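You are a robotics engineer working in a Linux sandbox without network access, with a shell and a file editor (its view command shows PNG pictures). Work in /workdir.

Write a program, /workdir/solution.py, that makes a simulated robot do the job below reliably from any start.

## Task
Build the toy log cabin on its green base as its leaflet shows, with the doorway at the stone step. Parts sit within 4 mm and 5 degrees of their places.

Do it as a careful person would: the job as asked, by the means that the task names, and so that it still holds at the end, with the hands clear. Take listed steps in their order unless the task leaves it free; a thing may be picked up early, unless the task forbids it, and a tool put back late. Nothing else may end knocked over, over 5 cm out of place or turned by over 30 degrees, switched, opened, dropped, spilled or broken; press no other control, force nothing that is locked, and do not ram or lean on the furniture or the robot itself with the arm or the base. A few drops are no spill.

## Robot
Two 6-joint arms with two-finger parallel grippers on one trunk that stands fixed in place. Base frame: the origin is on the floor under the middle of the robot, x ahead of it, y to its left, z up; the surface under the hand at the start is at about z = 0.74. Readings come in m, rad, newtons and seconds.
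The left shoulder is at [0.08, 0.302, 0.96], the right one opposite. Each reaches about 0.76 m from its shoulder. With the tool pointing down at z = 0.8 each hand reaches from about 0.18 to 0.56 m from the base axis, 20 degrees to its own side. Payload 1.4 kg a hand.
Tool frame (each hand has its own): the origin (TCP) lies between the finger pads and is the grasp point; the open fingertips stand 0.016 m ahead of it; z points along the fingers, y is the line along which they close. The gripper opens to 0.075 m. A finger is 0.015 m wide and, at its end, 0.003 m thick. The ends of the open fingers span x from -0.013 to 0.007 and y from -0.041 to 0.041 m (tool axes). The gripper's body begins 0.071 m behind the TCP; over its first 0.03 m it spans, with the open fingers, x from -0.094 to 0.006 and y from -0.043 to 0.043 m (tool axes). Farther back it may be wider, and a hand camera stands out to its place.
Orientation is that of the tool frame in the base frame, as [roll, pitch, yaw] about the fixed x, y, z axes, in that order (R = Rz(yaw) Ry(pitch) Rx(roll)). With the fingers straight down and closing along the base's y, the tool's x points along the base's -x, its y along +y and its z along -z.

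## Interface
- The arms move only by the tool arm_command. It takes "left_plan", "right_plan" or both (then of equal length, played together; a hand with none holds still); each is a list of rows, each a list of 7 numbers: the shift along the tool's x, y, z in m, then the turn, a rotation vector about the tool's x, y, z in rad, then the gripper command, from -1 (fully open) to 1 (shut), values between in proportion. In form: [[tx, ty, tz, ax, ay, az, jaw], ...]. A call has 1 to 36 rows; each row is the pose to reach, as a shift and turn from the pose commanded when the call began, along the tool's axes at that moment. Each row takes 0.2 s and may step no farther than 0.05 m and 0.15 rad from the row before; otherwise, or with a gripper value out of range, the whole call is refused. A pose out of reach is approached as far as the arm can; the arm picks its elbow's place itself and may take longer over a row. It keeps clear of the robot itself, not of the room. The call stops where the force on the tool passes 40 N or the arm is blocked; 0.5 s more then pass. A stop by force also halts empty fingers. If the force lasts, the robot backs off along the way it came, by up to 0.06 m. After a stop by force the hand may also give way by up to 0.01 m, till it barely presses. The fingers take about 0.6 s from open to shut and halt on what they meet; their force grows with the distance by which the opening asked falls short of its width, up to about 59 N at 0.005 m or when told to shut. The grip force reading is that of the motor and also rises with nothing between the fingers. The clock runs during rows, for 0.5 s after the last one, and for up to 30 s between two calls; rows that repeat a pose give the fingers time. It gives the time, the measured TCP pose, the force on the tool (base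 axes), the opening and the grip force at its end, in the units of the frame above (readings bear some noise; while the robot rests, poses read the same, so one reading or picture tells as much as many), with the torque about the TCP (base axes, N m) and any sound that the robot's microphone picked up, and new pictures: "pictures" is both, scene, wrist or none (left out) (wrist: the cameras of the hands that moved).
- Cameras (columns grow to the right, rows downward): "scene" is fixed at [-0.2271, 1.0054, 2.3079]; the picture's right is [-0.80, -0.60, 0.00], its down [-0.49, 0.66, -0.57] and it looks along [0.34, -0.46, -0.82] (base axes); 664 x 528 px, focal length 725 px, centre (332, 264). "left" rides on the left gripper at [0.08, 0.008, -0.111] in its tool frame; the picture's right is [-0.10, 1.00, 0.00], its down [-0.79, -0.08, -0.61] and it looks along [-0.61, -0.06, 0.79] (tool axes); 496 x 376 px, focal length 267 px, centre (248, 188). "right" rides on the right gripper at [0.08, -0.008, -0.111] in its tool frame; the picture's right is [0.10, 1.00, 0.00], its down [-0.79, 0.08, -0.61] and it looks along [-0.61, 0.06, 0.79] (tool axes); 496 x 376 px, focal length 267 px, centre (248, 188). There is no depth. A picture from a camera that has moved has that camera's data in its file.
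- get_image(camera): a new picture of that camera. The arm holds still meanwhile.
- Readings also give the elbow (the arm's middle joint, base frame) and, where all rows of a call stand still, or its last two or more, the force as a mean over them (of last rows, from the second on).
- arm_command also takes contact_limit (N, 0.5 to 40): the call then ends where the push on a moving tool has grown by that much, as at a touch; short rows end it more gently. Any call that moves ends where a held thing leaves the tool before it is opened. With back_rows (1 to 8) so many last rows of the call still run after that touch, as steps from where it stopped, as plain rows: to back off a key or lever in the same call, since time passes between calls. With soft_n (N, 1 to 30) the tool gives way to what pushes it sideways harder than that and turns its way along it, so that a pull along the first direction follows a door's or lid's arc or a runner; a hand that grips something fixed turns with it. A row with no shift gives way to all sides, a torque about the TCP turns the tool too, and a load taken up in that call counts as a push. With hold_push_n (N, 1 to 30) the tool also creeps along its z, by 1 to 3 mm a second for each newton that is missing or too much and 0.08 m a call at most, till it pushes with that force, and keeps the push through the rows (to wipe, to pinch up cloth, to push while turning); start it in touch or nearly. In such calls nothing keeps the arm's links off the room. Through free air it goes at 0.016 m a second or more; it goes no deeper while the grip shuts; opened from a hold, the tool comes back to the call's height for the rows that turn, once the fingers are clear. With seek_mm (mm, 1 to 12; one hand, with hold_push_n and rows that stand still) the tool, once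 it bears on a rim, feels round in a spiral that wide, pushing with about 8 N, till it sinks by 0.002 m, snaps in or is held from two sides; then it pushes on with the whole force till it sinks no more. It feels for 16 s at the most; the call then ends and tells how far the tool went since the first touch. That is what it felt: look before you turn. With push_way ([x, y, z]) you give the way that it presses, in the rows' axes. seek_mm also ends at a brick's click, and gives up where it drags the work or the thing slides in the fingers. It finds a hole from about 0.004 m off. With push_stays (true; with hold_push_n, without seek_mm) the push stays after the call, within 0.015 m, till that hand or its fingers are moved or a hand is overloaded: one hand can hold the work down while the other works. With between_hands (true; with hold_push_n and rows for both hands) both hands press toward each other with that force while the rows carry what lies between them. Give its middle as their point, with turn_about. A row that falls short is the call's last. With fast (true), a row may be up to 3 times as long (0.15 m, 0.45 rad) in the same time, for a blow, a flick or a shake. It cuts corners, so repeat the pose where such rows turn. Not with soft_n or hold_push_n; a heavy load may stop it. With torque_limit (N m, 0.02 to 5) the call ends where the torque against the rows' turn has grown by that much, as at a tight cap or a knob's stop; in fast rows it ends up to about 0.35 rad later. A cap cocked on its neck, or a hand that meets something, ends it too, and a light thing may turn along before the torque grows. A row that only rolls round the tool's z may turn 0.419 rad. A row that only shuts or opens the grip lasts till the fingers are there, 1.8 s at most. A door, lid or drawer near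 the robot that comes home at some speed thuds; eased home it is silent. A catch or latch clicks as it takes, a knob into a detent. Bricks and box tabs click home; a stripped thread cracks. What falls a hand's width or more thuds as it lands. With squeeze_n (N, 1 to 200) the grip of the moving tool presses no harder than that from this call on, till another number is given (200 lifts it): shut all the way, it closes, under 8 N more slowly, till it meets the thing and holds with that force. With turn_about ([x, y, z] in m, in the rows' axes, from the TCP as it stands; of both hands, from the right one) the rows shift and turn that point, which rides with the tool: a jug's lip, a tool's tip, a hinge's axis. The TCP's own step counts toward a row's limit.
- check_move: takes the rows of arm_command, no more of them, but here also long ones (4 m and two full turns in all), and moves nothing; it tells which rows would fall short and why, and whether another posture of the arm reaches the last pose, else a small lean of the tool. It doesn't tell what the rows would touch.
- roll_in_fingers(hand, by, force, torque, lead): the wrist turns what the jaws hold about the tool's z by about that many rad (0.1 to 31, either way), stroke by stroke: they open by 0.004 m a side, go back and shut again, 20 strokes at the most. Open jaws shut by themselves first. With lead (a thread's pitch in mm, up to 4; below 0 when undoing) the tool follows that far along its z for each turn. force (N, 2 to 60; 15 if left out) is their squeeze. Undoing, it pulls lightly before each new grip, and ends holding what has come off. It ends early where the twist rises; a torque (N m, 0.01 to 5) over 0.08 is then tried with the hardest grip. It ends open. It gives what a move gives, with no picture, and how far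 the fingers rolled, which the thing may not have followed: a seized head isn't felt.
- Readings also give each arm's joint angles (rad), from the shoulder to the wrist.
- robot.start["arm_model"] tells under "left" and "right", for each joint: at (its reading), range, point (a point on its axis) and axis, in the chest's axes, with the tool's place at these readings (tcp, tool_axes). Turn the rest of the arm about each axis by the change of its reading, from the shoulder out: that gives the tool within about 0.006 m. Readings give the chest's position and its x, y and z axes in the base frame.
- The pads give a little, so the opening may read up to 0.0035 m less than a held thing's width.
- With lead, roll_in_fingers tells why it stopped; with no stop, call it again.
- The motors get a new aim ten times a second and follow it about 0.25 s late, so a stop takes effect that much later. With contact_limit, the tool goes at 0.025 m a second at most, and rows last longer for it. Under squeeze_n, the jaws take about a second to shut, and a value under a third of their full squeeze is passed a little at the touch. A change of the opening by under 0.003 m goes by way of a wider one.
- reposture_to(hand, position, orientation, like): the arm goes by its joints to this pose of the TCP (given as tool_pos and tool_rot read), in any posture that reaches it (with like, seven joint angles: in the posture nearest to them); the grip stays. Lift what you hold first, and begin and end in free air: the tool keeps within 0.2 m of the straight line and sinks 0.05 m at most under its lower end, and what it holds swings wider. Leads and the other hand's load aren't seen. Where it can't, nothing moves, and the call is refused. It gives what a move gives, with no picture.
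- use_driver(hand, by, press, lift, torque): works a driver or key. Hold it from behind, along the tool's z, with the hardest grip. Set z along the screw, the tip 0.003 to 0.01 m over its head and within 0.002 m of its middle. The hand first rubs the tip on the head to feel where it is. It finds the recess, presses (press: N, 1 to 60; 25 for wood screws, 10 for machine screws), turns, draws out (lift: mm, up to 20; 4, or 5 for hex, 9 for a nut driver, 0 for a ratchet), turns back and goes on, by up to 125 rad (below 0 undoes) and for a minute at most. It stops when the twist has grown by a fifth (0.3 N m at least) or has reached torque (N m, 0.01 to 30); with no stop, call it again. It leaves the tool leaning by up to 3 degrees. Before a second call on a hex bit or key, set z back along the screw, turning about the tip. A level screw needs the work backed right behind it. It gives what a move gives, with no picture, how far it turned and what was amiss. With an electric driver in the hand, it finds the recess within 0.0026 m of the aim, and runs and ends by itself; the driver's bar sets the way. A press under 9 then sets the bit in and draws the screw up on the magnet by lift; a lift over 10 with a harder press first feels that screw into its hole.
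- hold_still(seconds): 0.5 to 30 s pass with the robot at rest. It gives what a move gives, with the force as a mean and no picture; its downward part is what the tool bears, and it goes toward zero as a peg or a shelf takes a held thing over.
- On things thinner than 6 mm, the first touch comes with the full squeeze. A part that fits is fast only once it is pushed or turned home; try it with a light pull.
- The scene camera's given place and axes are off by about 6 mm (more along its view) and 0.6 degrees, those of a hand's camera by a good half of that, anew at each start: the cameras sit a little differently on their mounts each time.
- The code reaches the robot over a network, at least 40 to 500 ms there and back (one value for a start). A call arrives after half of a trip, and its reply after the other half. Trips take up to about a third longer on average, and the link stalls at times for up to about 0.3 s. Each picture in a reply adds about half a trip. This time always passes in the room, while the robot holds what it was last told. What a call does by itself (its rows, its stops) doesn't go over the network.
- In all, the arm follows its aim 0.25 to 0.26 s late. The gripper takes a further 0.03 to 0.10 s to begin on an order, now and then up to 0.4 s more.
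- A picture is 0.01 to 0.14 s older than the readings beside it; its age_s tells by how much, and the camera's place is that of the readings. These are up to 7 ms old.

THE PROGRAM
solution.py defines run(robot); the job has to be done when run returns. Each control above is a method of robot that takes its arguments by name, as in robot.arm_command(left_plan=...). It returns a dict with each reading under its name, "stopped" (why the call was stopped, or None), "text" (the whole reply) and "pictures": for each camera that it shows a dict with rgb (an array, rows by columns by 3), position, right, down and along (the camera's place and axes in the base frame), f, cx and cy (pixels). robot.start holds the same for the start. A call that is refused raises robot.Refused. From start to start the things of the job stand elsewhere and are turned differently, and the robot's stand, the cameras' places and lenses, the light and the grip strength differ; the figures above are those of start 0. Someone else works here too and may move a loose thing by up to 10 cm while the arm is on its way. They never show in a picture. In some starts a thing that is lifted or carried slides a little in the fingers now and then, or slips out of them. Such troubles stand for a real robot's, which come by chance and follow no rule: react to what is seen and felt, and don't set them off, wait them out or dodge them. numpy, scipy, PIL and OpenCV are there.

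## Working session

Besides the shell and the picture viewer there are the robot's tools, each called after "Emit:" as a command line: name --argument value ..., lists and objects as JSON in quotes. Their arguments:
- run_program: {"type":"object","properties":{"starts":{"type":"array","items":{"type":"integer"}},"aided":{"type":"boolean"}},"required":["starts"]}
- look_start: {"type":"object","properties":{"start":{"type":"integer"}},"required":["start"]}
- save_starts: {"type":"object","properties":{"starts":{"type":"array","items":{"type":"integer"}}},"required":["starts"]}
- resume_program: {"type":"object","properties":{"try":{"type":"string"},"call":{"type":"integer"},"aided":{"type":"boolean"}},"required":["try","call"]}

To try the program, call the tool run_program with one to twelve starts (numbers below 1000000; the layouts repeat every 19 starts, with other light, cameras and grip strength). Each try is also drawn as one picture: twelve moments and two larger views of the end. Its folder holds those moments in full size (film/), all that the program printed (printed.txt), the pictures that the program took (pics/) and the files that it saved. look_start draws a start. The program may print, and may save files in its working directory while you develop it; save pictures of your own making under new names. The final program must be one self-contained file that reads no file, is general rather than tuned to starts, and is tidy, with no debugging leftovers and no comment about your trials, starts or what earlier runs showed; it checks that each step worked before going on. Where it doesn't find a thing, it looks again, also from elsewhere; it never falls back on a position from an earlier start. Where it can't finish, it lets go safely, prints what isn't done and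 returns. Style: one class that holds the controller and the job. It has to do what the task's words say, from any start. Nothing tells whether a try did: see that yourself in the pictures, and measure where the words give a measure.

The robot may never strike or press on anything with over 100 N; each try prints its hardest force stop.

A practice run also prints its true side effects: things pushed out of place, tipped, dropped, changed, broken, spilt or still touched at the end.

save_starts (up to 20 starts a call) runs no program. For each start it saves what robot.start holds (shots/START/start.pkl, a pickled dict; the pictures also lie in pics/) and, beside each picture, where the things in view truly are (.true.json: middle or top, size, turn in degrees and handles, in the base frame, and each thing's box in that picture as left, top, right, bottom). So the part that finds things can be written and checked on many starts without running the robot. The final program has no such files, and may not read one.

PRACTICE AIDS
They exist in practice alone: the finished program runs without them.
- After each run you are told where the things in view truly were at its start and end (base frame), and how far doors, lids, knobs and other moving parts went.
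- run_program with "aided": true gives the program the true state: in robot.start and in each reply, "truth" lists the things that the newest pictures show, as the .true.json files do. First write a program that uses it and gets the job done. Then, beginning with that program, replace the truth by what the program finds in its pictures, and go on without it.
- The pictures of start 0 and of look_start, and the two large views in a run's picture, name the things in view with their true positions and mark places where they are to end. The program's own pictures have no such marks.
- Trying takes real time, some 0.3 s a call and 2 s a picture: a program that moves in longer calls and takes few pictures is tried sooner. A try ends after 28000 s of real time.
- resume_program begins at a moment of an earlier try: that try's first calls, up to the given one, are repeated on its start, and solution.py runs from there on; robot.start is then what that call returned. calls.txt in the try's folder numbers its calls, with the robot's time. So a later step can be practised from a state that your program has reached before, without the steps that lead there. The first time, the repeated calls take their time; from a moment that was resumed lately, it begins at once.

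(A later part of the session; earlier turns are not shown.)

View /workdir/v/end0.png

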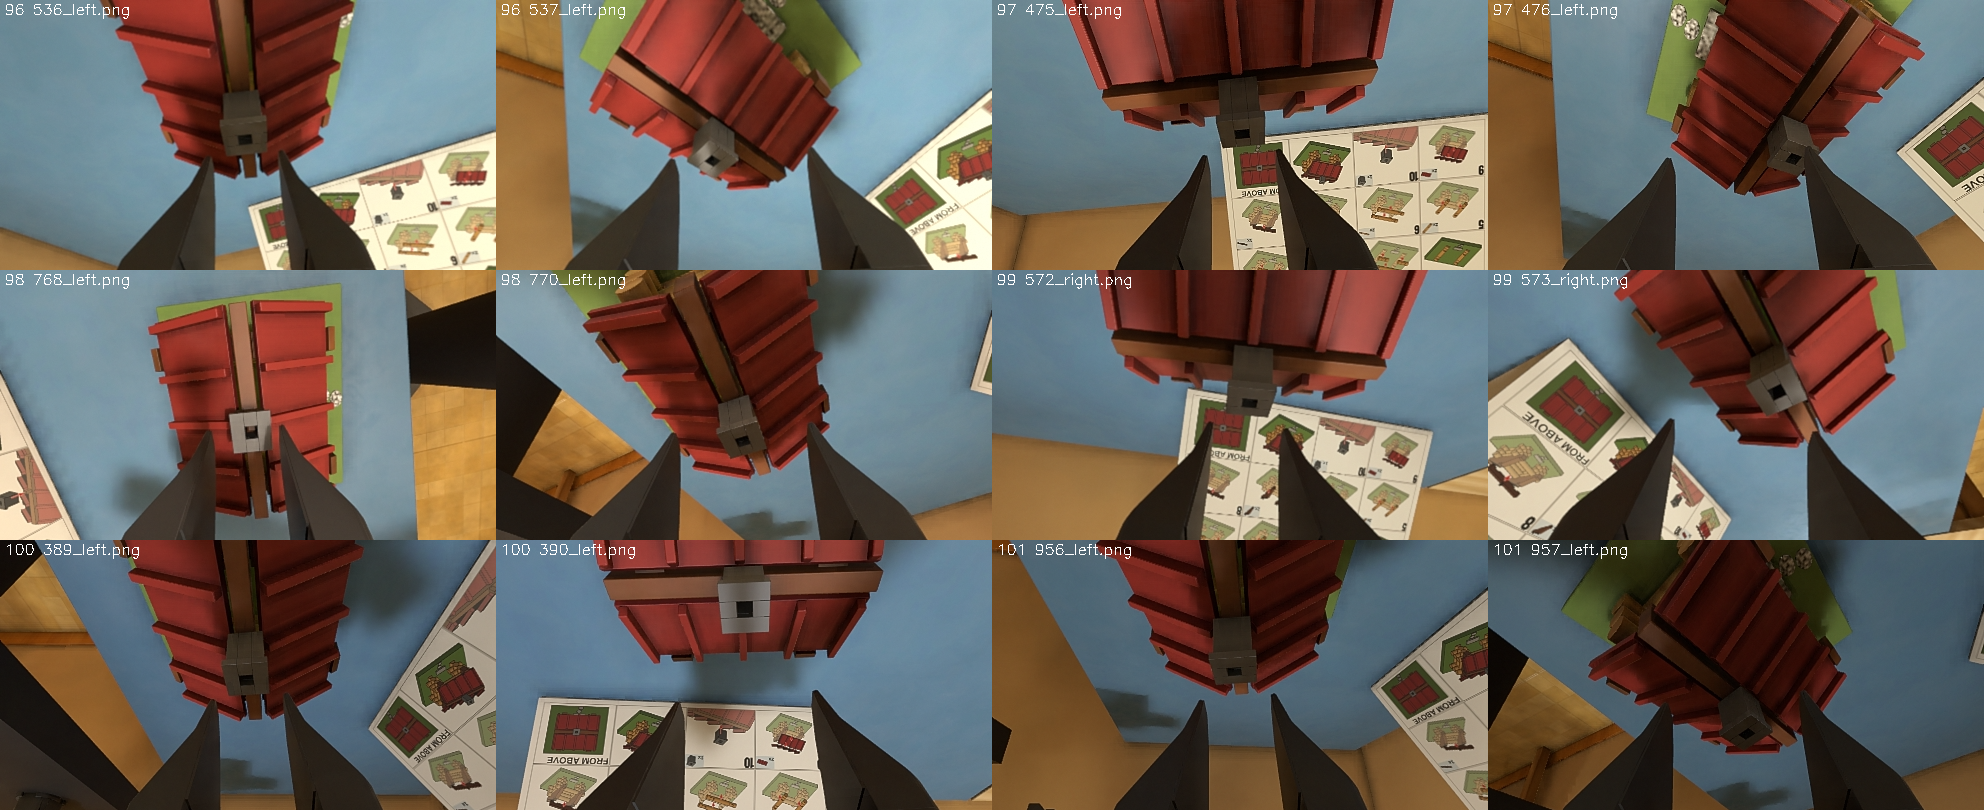

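View /workdir/v/end1.png

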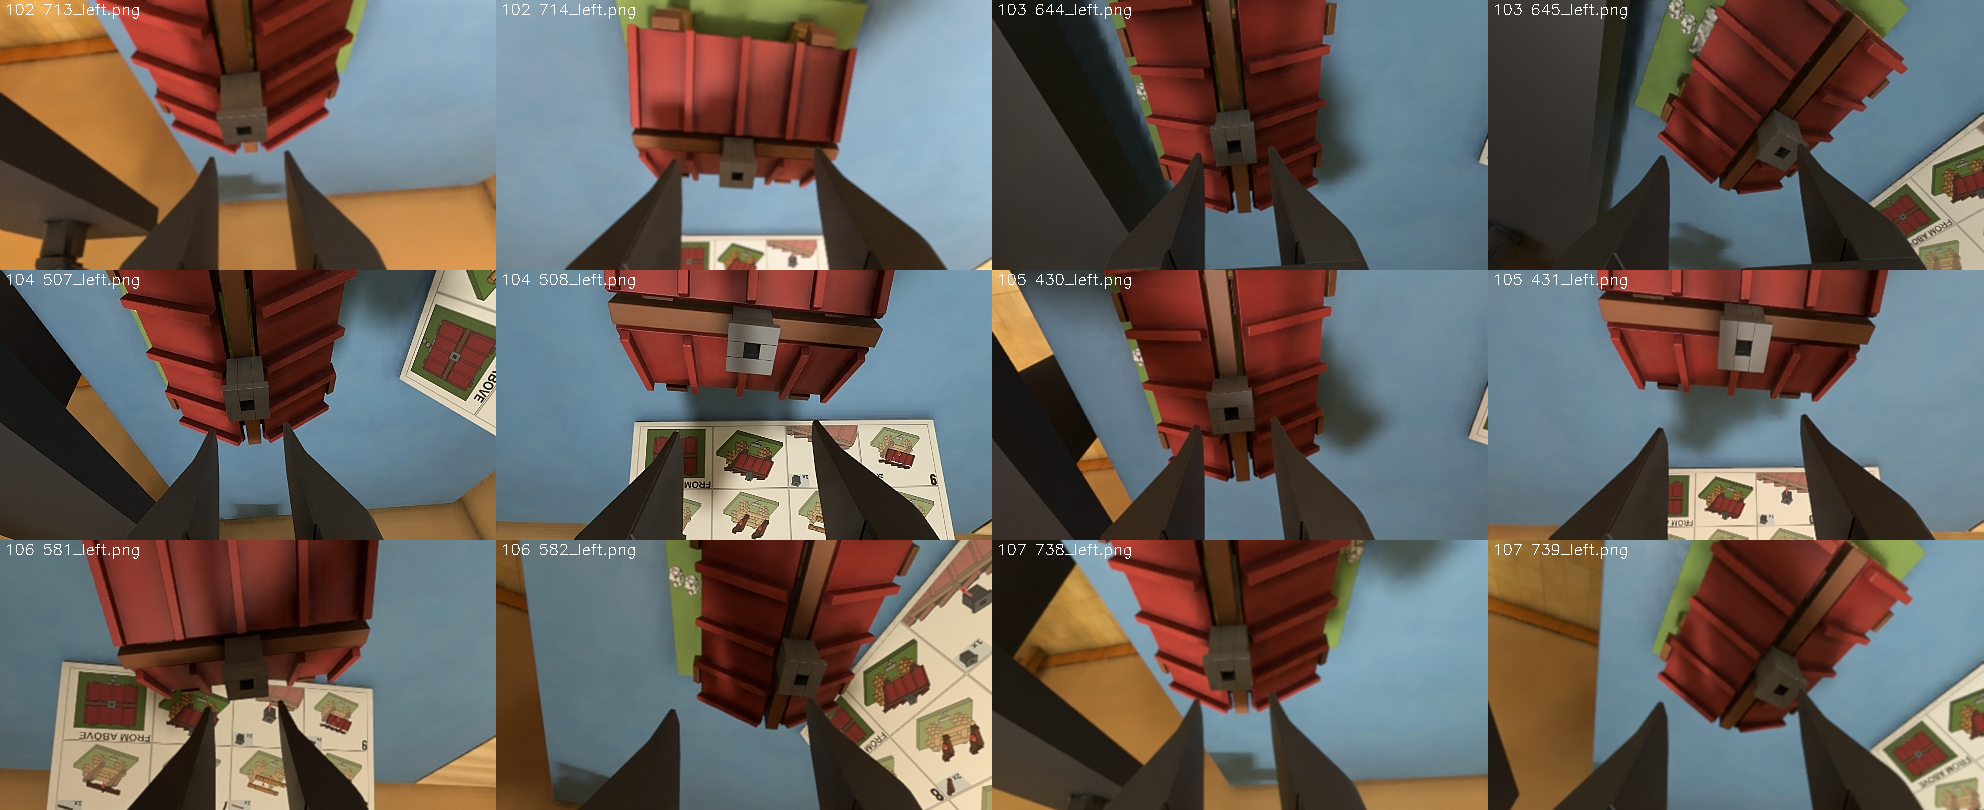

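```bash
cd /workdir; cmp solution.py final_029.py && cmp solution.py runs/029_start103/solution.py && echo same; grep -n -B2 -A3 reposture runs/029_start103/calls.txt runs/029_start107/calls.txt | cut -c1-200; cat runs/029*/calls.txt | awk '{$1="";$2="";print}' | sort | uniq -c; ls runs/029_start103/pics/*.png | xargs -n1 basename | tr '\n' ' ' | sed 's/_left.png/L/g;s/_right.png/R/g'; echo; cat runs/029_start103/pics/645_left.json | head -c 700; echo; ls runs/029_start107/pics/*.png | xargs -n1 basename | tr '\n' ' ' | sed 's/_left.png/L/g;s/_right.png/R/g'
```

```text
same
runs/029_start103/calls.txt-41-41 154.6 s arm_command
runs/029_start103/calls.txt-42-42 157.6 s arm_command
runs/029_start103/calls.txt:43:43 158.5 s reposture_to
runs/029_start103/calls.txt-44-44 159.7 s arm_command
runs/029_start103/calls.txt-45-45 161.3 s arm_command
runs/029_start103/calls.txt-46-46 165.5 s arm_command
--
runs/029_start103/calls.txt-336-336 762.1 s arm_command
runs/029_start103/calls.txt-337-337 764.8 s arm_command
runs/029_start103/calls.txt:338:338 765.7 s reposture_to
runs/029_start103/calls.txt-339-339 766.9 s arm_command
runs/029_start103/calls.txt-340-340 768.5 s arm_command
runs/029_start103/calls.txt-341-341 771.7 s arm_command
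--
runs/029_start107/calls.txt-587-587 1065.9 s arm_command
runs/029_start107/calls.txt-588-588 1068.2 s arm_command
runs/029_start107/calls.txt:589:589 1069.2 s reposture_to
runs/029_start107/calls.txt-590-590 1070.4 s arm_command
runs/029_start107/calls.txt-591-591 1072.3 s arm_command
runs/029_start107/calls.txt-592-592 1075.2 s arm_command
   6664   s arm_command
      3   s reposture_to
000L 000R 000_scene.png 002L 004L 005L 007L 008L 011R 013R 014R 016R 020L 021L 024R 026R 027R 029R 030R 032R 034R 035R 037R 038R 040R 041R 043R 044R 047L 049L 050L 052L 053L 054L 056L 061L 062L 066L 067L 068L 071L 074L 076L 082L 084L 086L 087L 092L 093L 096L 099L 101L 104R 106L 110L 111L 116L 120L 123L 125L 126L 128L 129L 130L 133R 136R 137R 140R 144R 146R 147R 152R 153R 155R 157R 160R 161R 165R 166R 169R 172R 174R 176R 177R 178R 179R 182L 185L 186L 188L 190L 193L 195L 196L 199L 200L 203L 206L 208L 210L 212L 213L 216L 218L 220L 224L 226L 227L 231L 233L 237L 240L 242L 243L 245R 250R 251R 255R 257R 261R 263R 265R 268R 269R 273R 274R 276R 280R 284R 287R 289R 290R 291R 293L 297L 299L 302L 304L 306L 308L 309L 312L 313L 316L 320L 321L 325L 328L 332L 333L 335L 339L 340L 343L 347L 348L 349L 351L 353L 355L 356L 358R 361R 362R 367R 368R 370R 373R 375R 376R 379L 384L 385L 388L 389L 390L 393L 394L 396L 401L 402L 404L 408L 409L 412L 415L 419L 420L 424L 428L 429L 430L 433L 437L 439L 440L 441L 443R 445L 450L 451L 453L 456L 458L 459L 461R 463R 467R 468R 475R 478R 482R 484R 486R 488R 489R 490R 491R 493R 496R 497R 500R 502R 504R 506R 508L 510R 513R 514R 517R 519R 521R 523R 524R 526R 528L 532L 533L 537L 539L 542L 546L 548L 549L 551R 555R 556R 558R 561R 565R 566R 569R 572R 576R 578R 580R 581R 584R 585R 591R 594R 596R 598R 600R 602R 603R 605L 608L 609L 615L 623L 628L 631L 636L 640L 642L 644L 645L 
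{"position": [0.2072, 0.0738, 1.0357], "right": [0.9107, 0.4126, -0.0164], "down": [0.2833, -0.5953, 0.7519], "along": [0.3005, -0.6895, -0.6591], "f": 267.3, "cx": 248.0, "cy": 188.0, "age_s": 0.048}
000L 000R 000_scene.png 002L 004L 005L 008R 010R 012R 013R 016L 018L 021R 022R 026L 030L 032L 035L 038L 040L 041L 045L 047L 051L 053L 058L 060L 061L 066L 068L 072L 075L 078L 079L 080L 084L 085L 090L 093L 096L 098L 100L 102L 104L 107R 111R 112R 115R 117R 120R 122R 123R 124R 127L 131L 132L 134L 136L 139L 140L 143L 145L 149L 152L 155L 157L 159L 160L 164L 165L 169L 172L 174L 176L 178L 179L 182R 186R 187R 191R 193R 195R 198R 200R 201R 205R 206R 209R 211R 213R 215R 217L 221L 223L 226L 230L 231L 233L 236L 239L 241L 242L 246L 247L 250L 252L 254L 255L 257R 262R 263R 269R 276R 282R 284R 286R 288R 290R 292R 293R 297R 298R 304R 306R 308R 311R 313R 315R 316R 318L 320L 324L 325L 327L 331L 333L 334L 337L 338L 343L 348L 351L 353L 359L 365L 369L 371L 373L 375L 377L 378L 379L 380L 384L 386L 391L 399L 403L 407L 408L 415L 421L 425L 426L 431L 435L 441L 445L 446L 450L 458L 460L 464L 465L 469L 474L 480L 481L 484L 486L 489L 491L 492L 493L 496L 497L 503L 511L 515L 516L 520L 527L 529L 533L 534L 539L 541L 549L 551L 554L 558L 560L 562L 563L 564L 566R 573R 574R 578R 586R 594R 598R 599R 605R 613R 616R 621R 625R 629R 631R 633R 635R 637R 638R 639R 641R 644R 647R 648R 650R 653R 654R 662R 665R 668R 672R 674R 676R 677R 683R 684R 686R 688R 690R 692R 694R 696R 697R 699L 702L 703L 708L 712L 718L 725L 733L 736L 738L 739L 
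```

```bash
cd /workdir; sed -n 30,50p runs/029_start103/calls.txt | tr '\n' ';'; echo; sed -n 328,345p runs/029_start103/calls.txt | tr '\n' ';'; echo; sed -n 580,597p runs/029_start107/calls.txt | tr '\n' ';'; python3 - <<'EOF'
import cv2,glob,numpy as np
ims=[]
for s,ns in ((103,(38,40,41,43,44,47,49,50)),(103,(361,362,367,368,370,373,375,376)),(107,(631,633,635,637,638,639,641,644))):
    for n in ns:
        f=glob.glob(f'/workdir/runs/029_start{s}/pics/{n:03d}_*.png')[0]
        im=cv2.imread(f)[:270].copy(); cv2.putText(im,f'{s} {f.split("/")[-1]}',(4,14),0,0.5,(255,255,255),1); ims.append(im)
cv2.imwrite('/workdir/v/a.png',cv2.resize(np.vstack([np.hstack(ims[4*i:4*i+4]) for i in range(6)]),None,fx=.85,fy=.85,interpolation=cv2.INTER_AREA))
EOF
```

```text
30 117.8 s arm_command;31 122.1 s arm_command;32 127.0 s arm_command;33 130.7 s arm_command;34 133.6 s arm_command;35 135.8 s arm_command;36 138.7 s arm_command;37 147.7 s arm_command;38 149.9 s arm_command;39 151.0 s arm_command;40 152.8 s arm_command;41 154.6 s arm_command;42 157.6 s arm_command;43 158.5 s reposture_to;44 159.7 s arm_command;45 161.3 s arm_command;46 165.5 s arm_command;47 172.0 s arm_command;48 174.6 s arm_command;49 175.5 s arm_command;50 177.8 s arm_command;
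328 741.5 s arm_command;329 746.4 s arm_command;330 750.6 s arm_command;331 753.9 s arm_command;332 756.2 s arm_command;333 757.4 s arm_command;334 758.6 s arm_command;335 760.5 s arm_command;336 762.1 s arm_command;337 764.8 s arm_command;338 765.7 s reposture_to;339 766.9 s arm_command;340 768.5 s arm_command;341 771.7 s arm_command;342 775.6 s arm_command;343 777.8 s arm_command;344 779.7 s arm_command;345 781.5 s arm_command;
580 1048.2 s arm_command;581 1049.9 s arm_command;582 1055.0 s arm_command;583 1059.8 s arm_command;584 1061.7 s arm_command;585 1062.5 s arm_command;586 1064.2 s arm_command;587 1065.9 s arm_command;588 1068.2 s arm_command;589 1069.2 s reposture_to;590 1070.4 s arm_command;591 1072.3 s arm_command;592 1075.2 s arm_command;593 1078.6 s arm_command;594 1080.5 s arm_command;595 1082.2 s arm_command;596 1084.0 s arm_command;597 1090.3 s arm_command;
```

View /workdir/v/a.png

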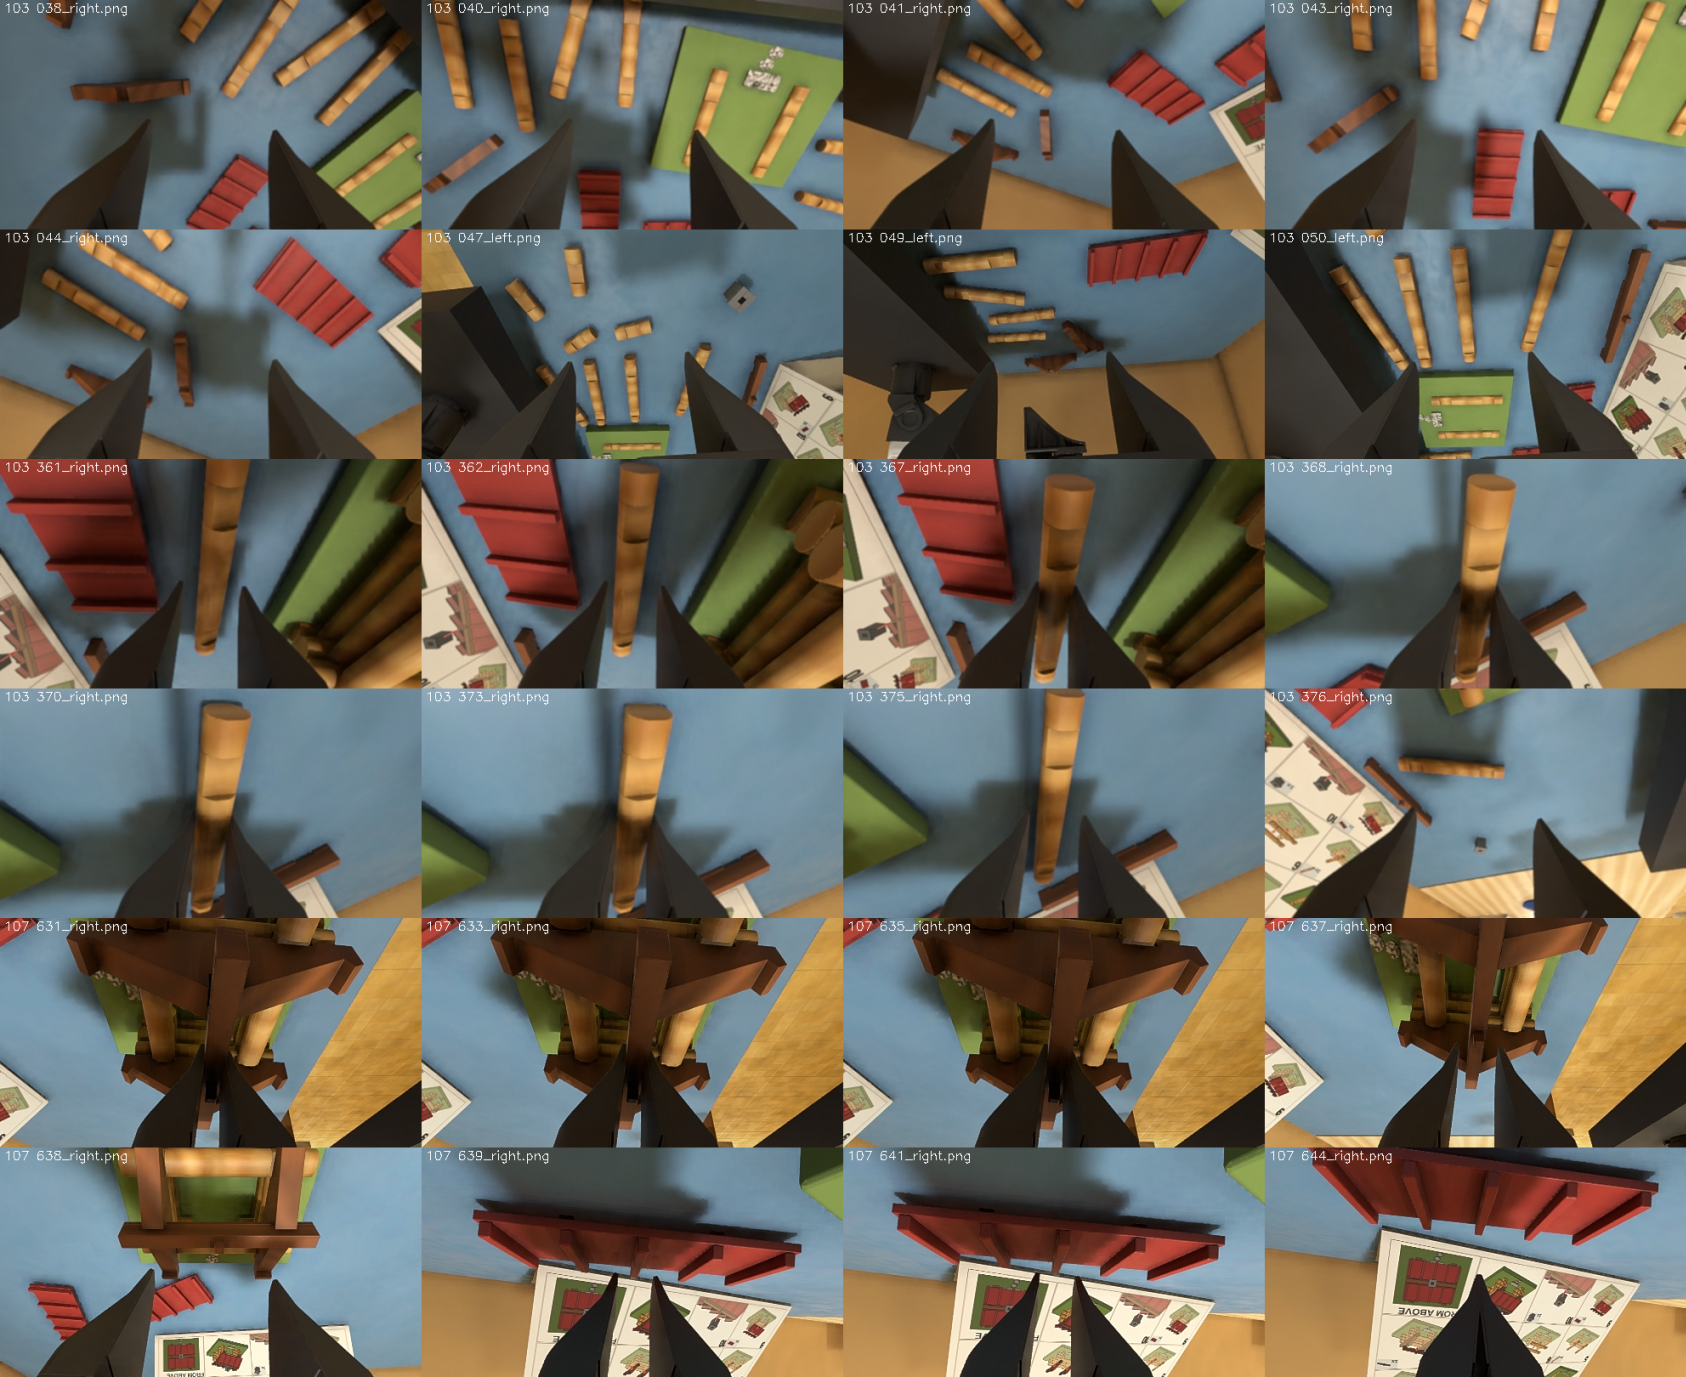

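```bash
cd /workdir; python3 - <<'EOF'
import cv2,glob,numpy as np
ims=[]
for s,ns in ((103,(61,62,66,67,68,71,74,76)),(103,(385,388,389,390,393,394,396,401)),(107,(644,647,648,650,653,654,662,665))):
    for n in ns:
        f=glob.glob(f'/workdir/runs/029_start{s}/pics/{n:03d}_*.png')[0]
        im=cv2.imread(f)[:270].copy(); cv2.putText(im,f'{s} {f.split("/")[-1]}',(4,14),0,0.5,(255,255,255),1); ims.append(im)
cv2.imwrite('/workdir/v/a.png',cv2.resize(np.vstack([np.hstack(ims[4*i:4*i+4]) for i in range(6)]),None,fx=.85,fy=.85,interpolation=cv2.INTER_AREA))
EOF
```

```text
(no output)
```

View /workdir/v/a.png

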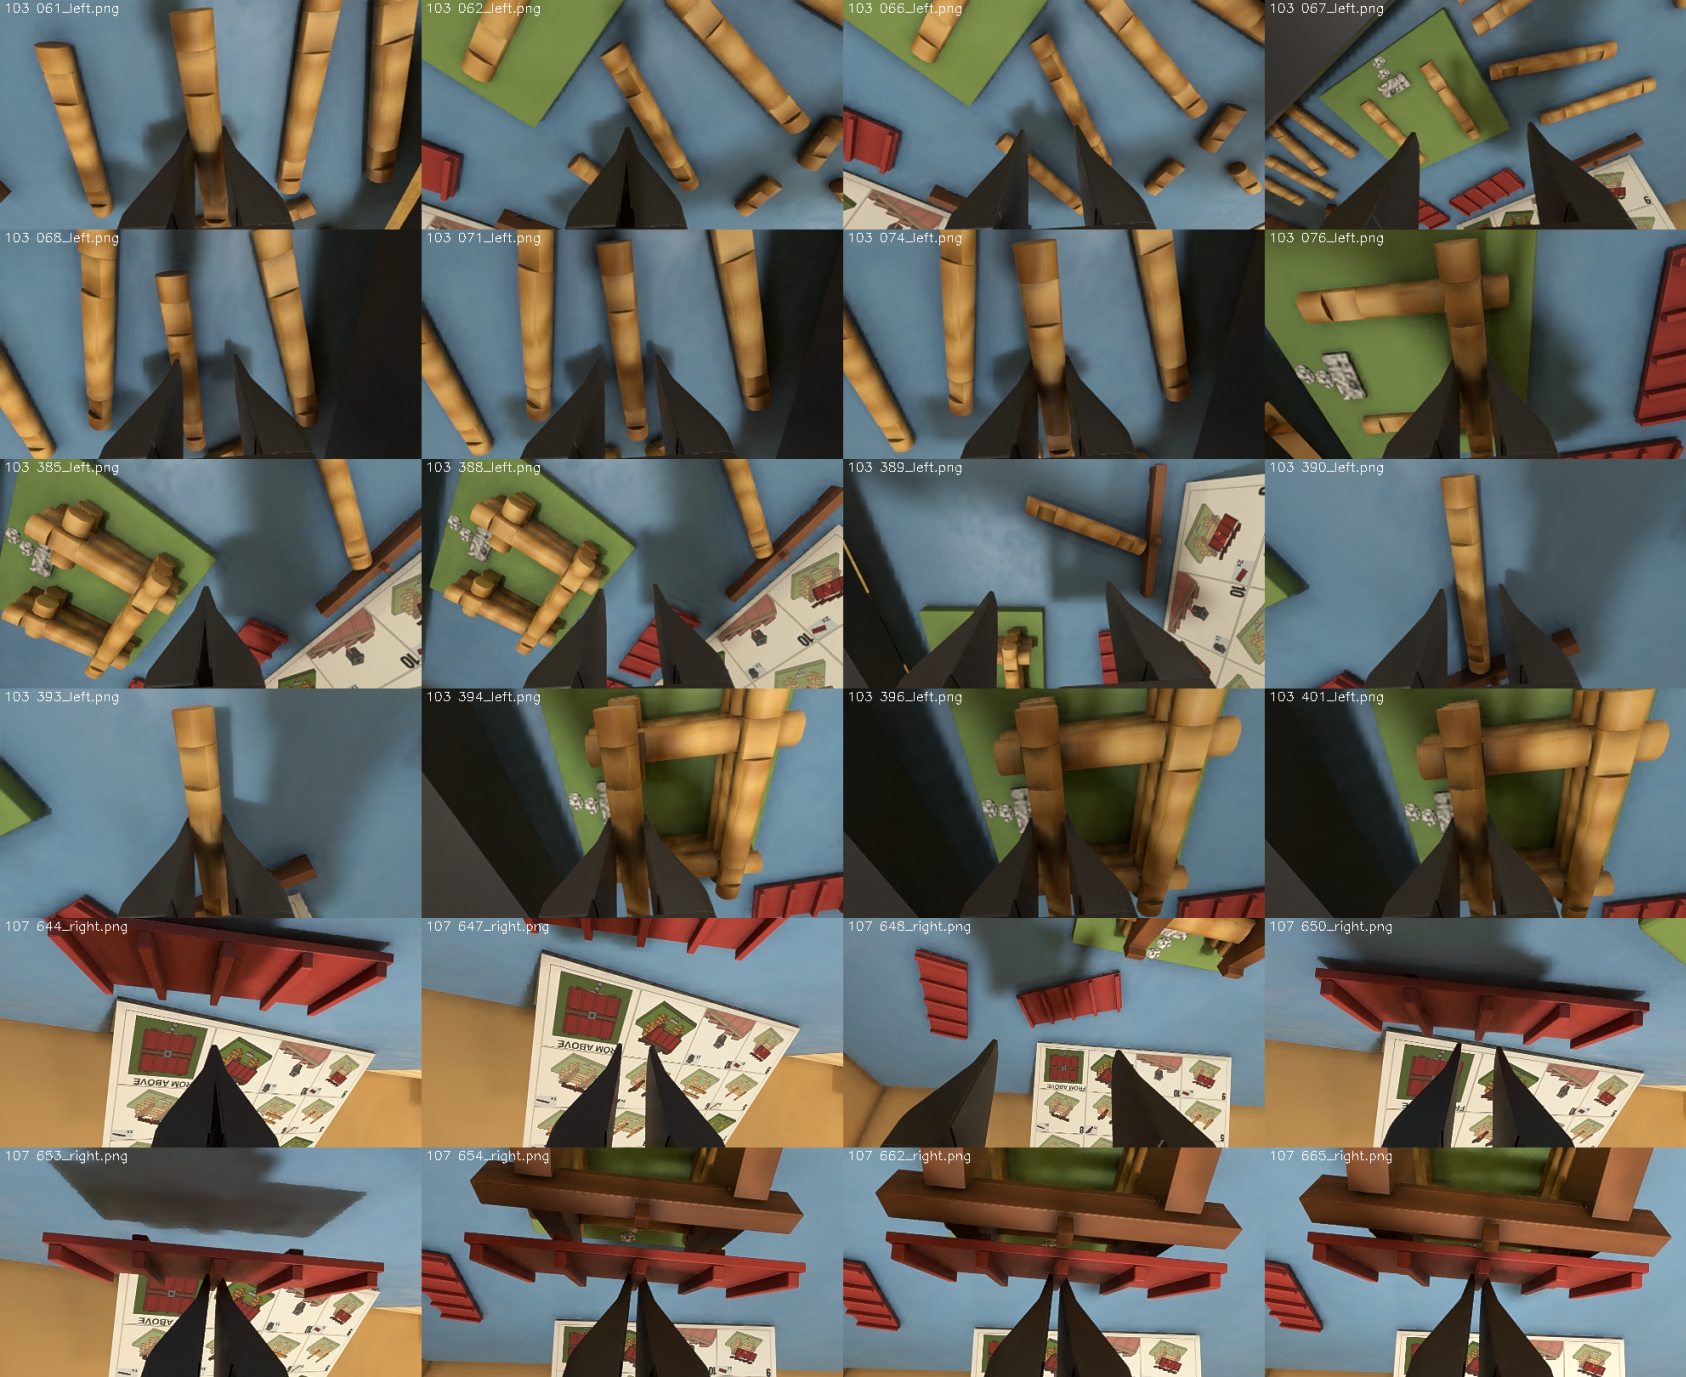

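```bash
cd /workdir; python3 - <<'EOF'
import cv2,glob,numpy as np
rows=[]
for s in (98,101,102,107):
    fs=sorted(glob.glob(f'/workdir/runs/029_start{s}/pics/*.png'))[3:]
    ims=[]
    for i in np.linspace(len(fs)*.25,len(fs)-1,24).astype(int):
        im=cv2.resize(cv2.imread(fs[i])[:270],None,fx=.45,fy=.45,interpolation=cv2.INTER_AREA); cv2.putText(im,f'{s} {fs[i].split("/")[-1][:5]}',(3,12),0,0.4,(255,255,255),1); ims.append(im)
    rows+=[np.hstack(ims[8*k:8*k+8]) for k in range(3)]
cv2.imwrite('/workdir/v/a.png',np.vstack(rows))
EOF
grep -nE "DEV|truth|pickle|open\(" solution.py; python3 -m py_compile solution.py && cmp solution.py runs/029_start107/solution.py && echo "solution.py is the tested file"
```

```text
solution.py is the tested file
```

View /workdir/v/a.png

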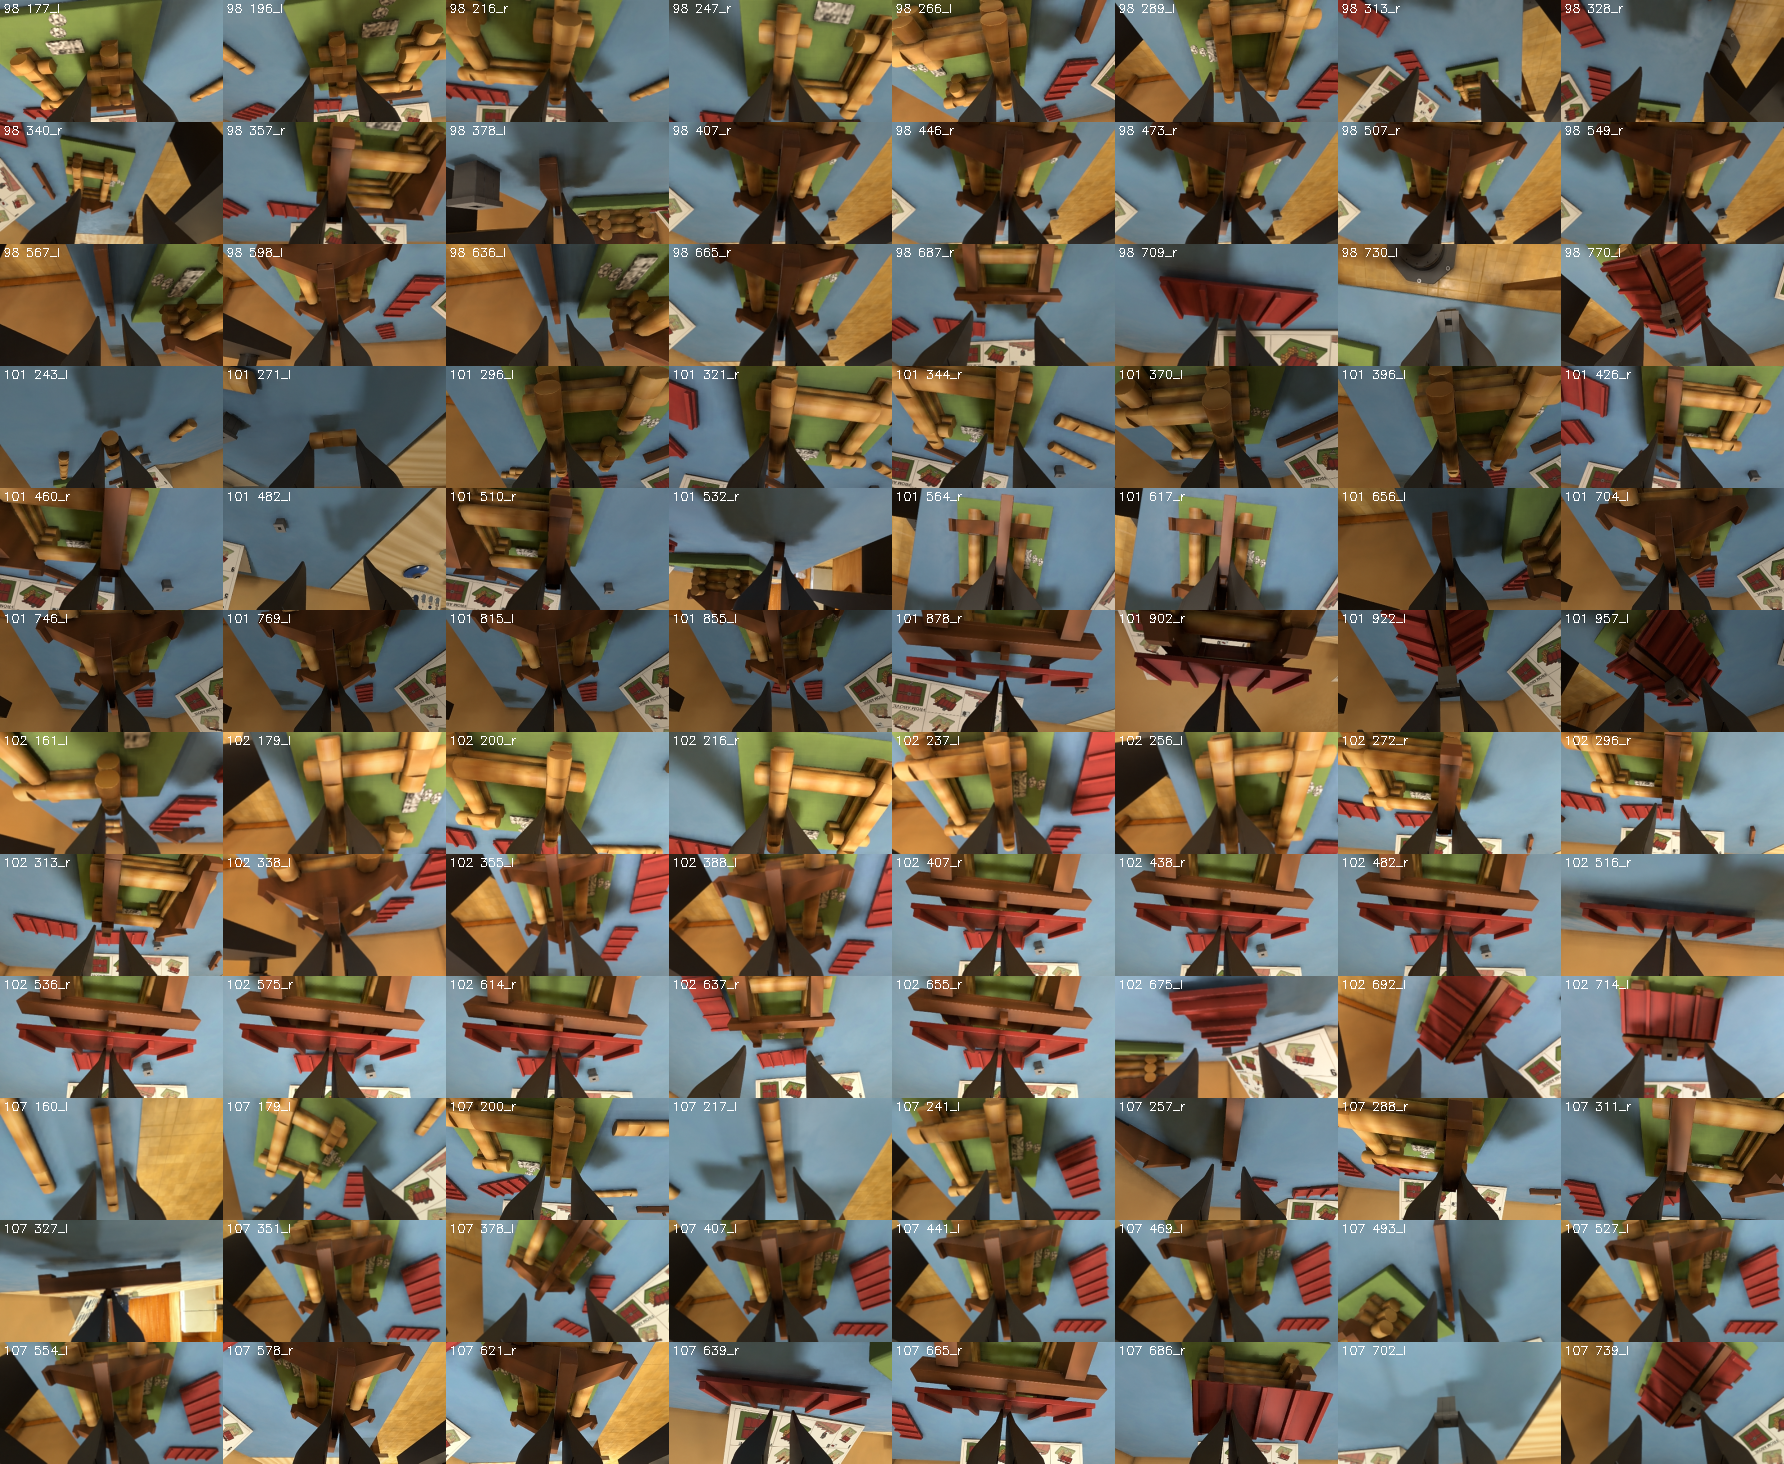

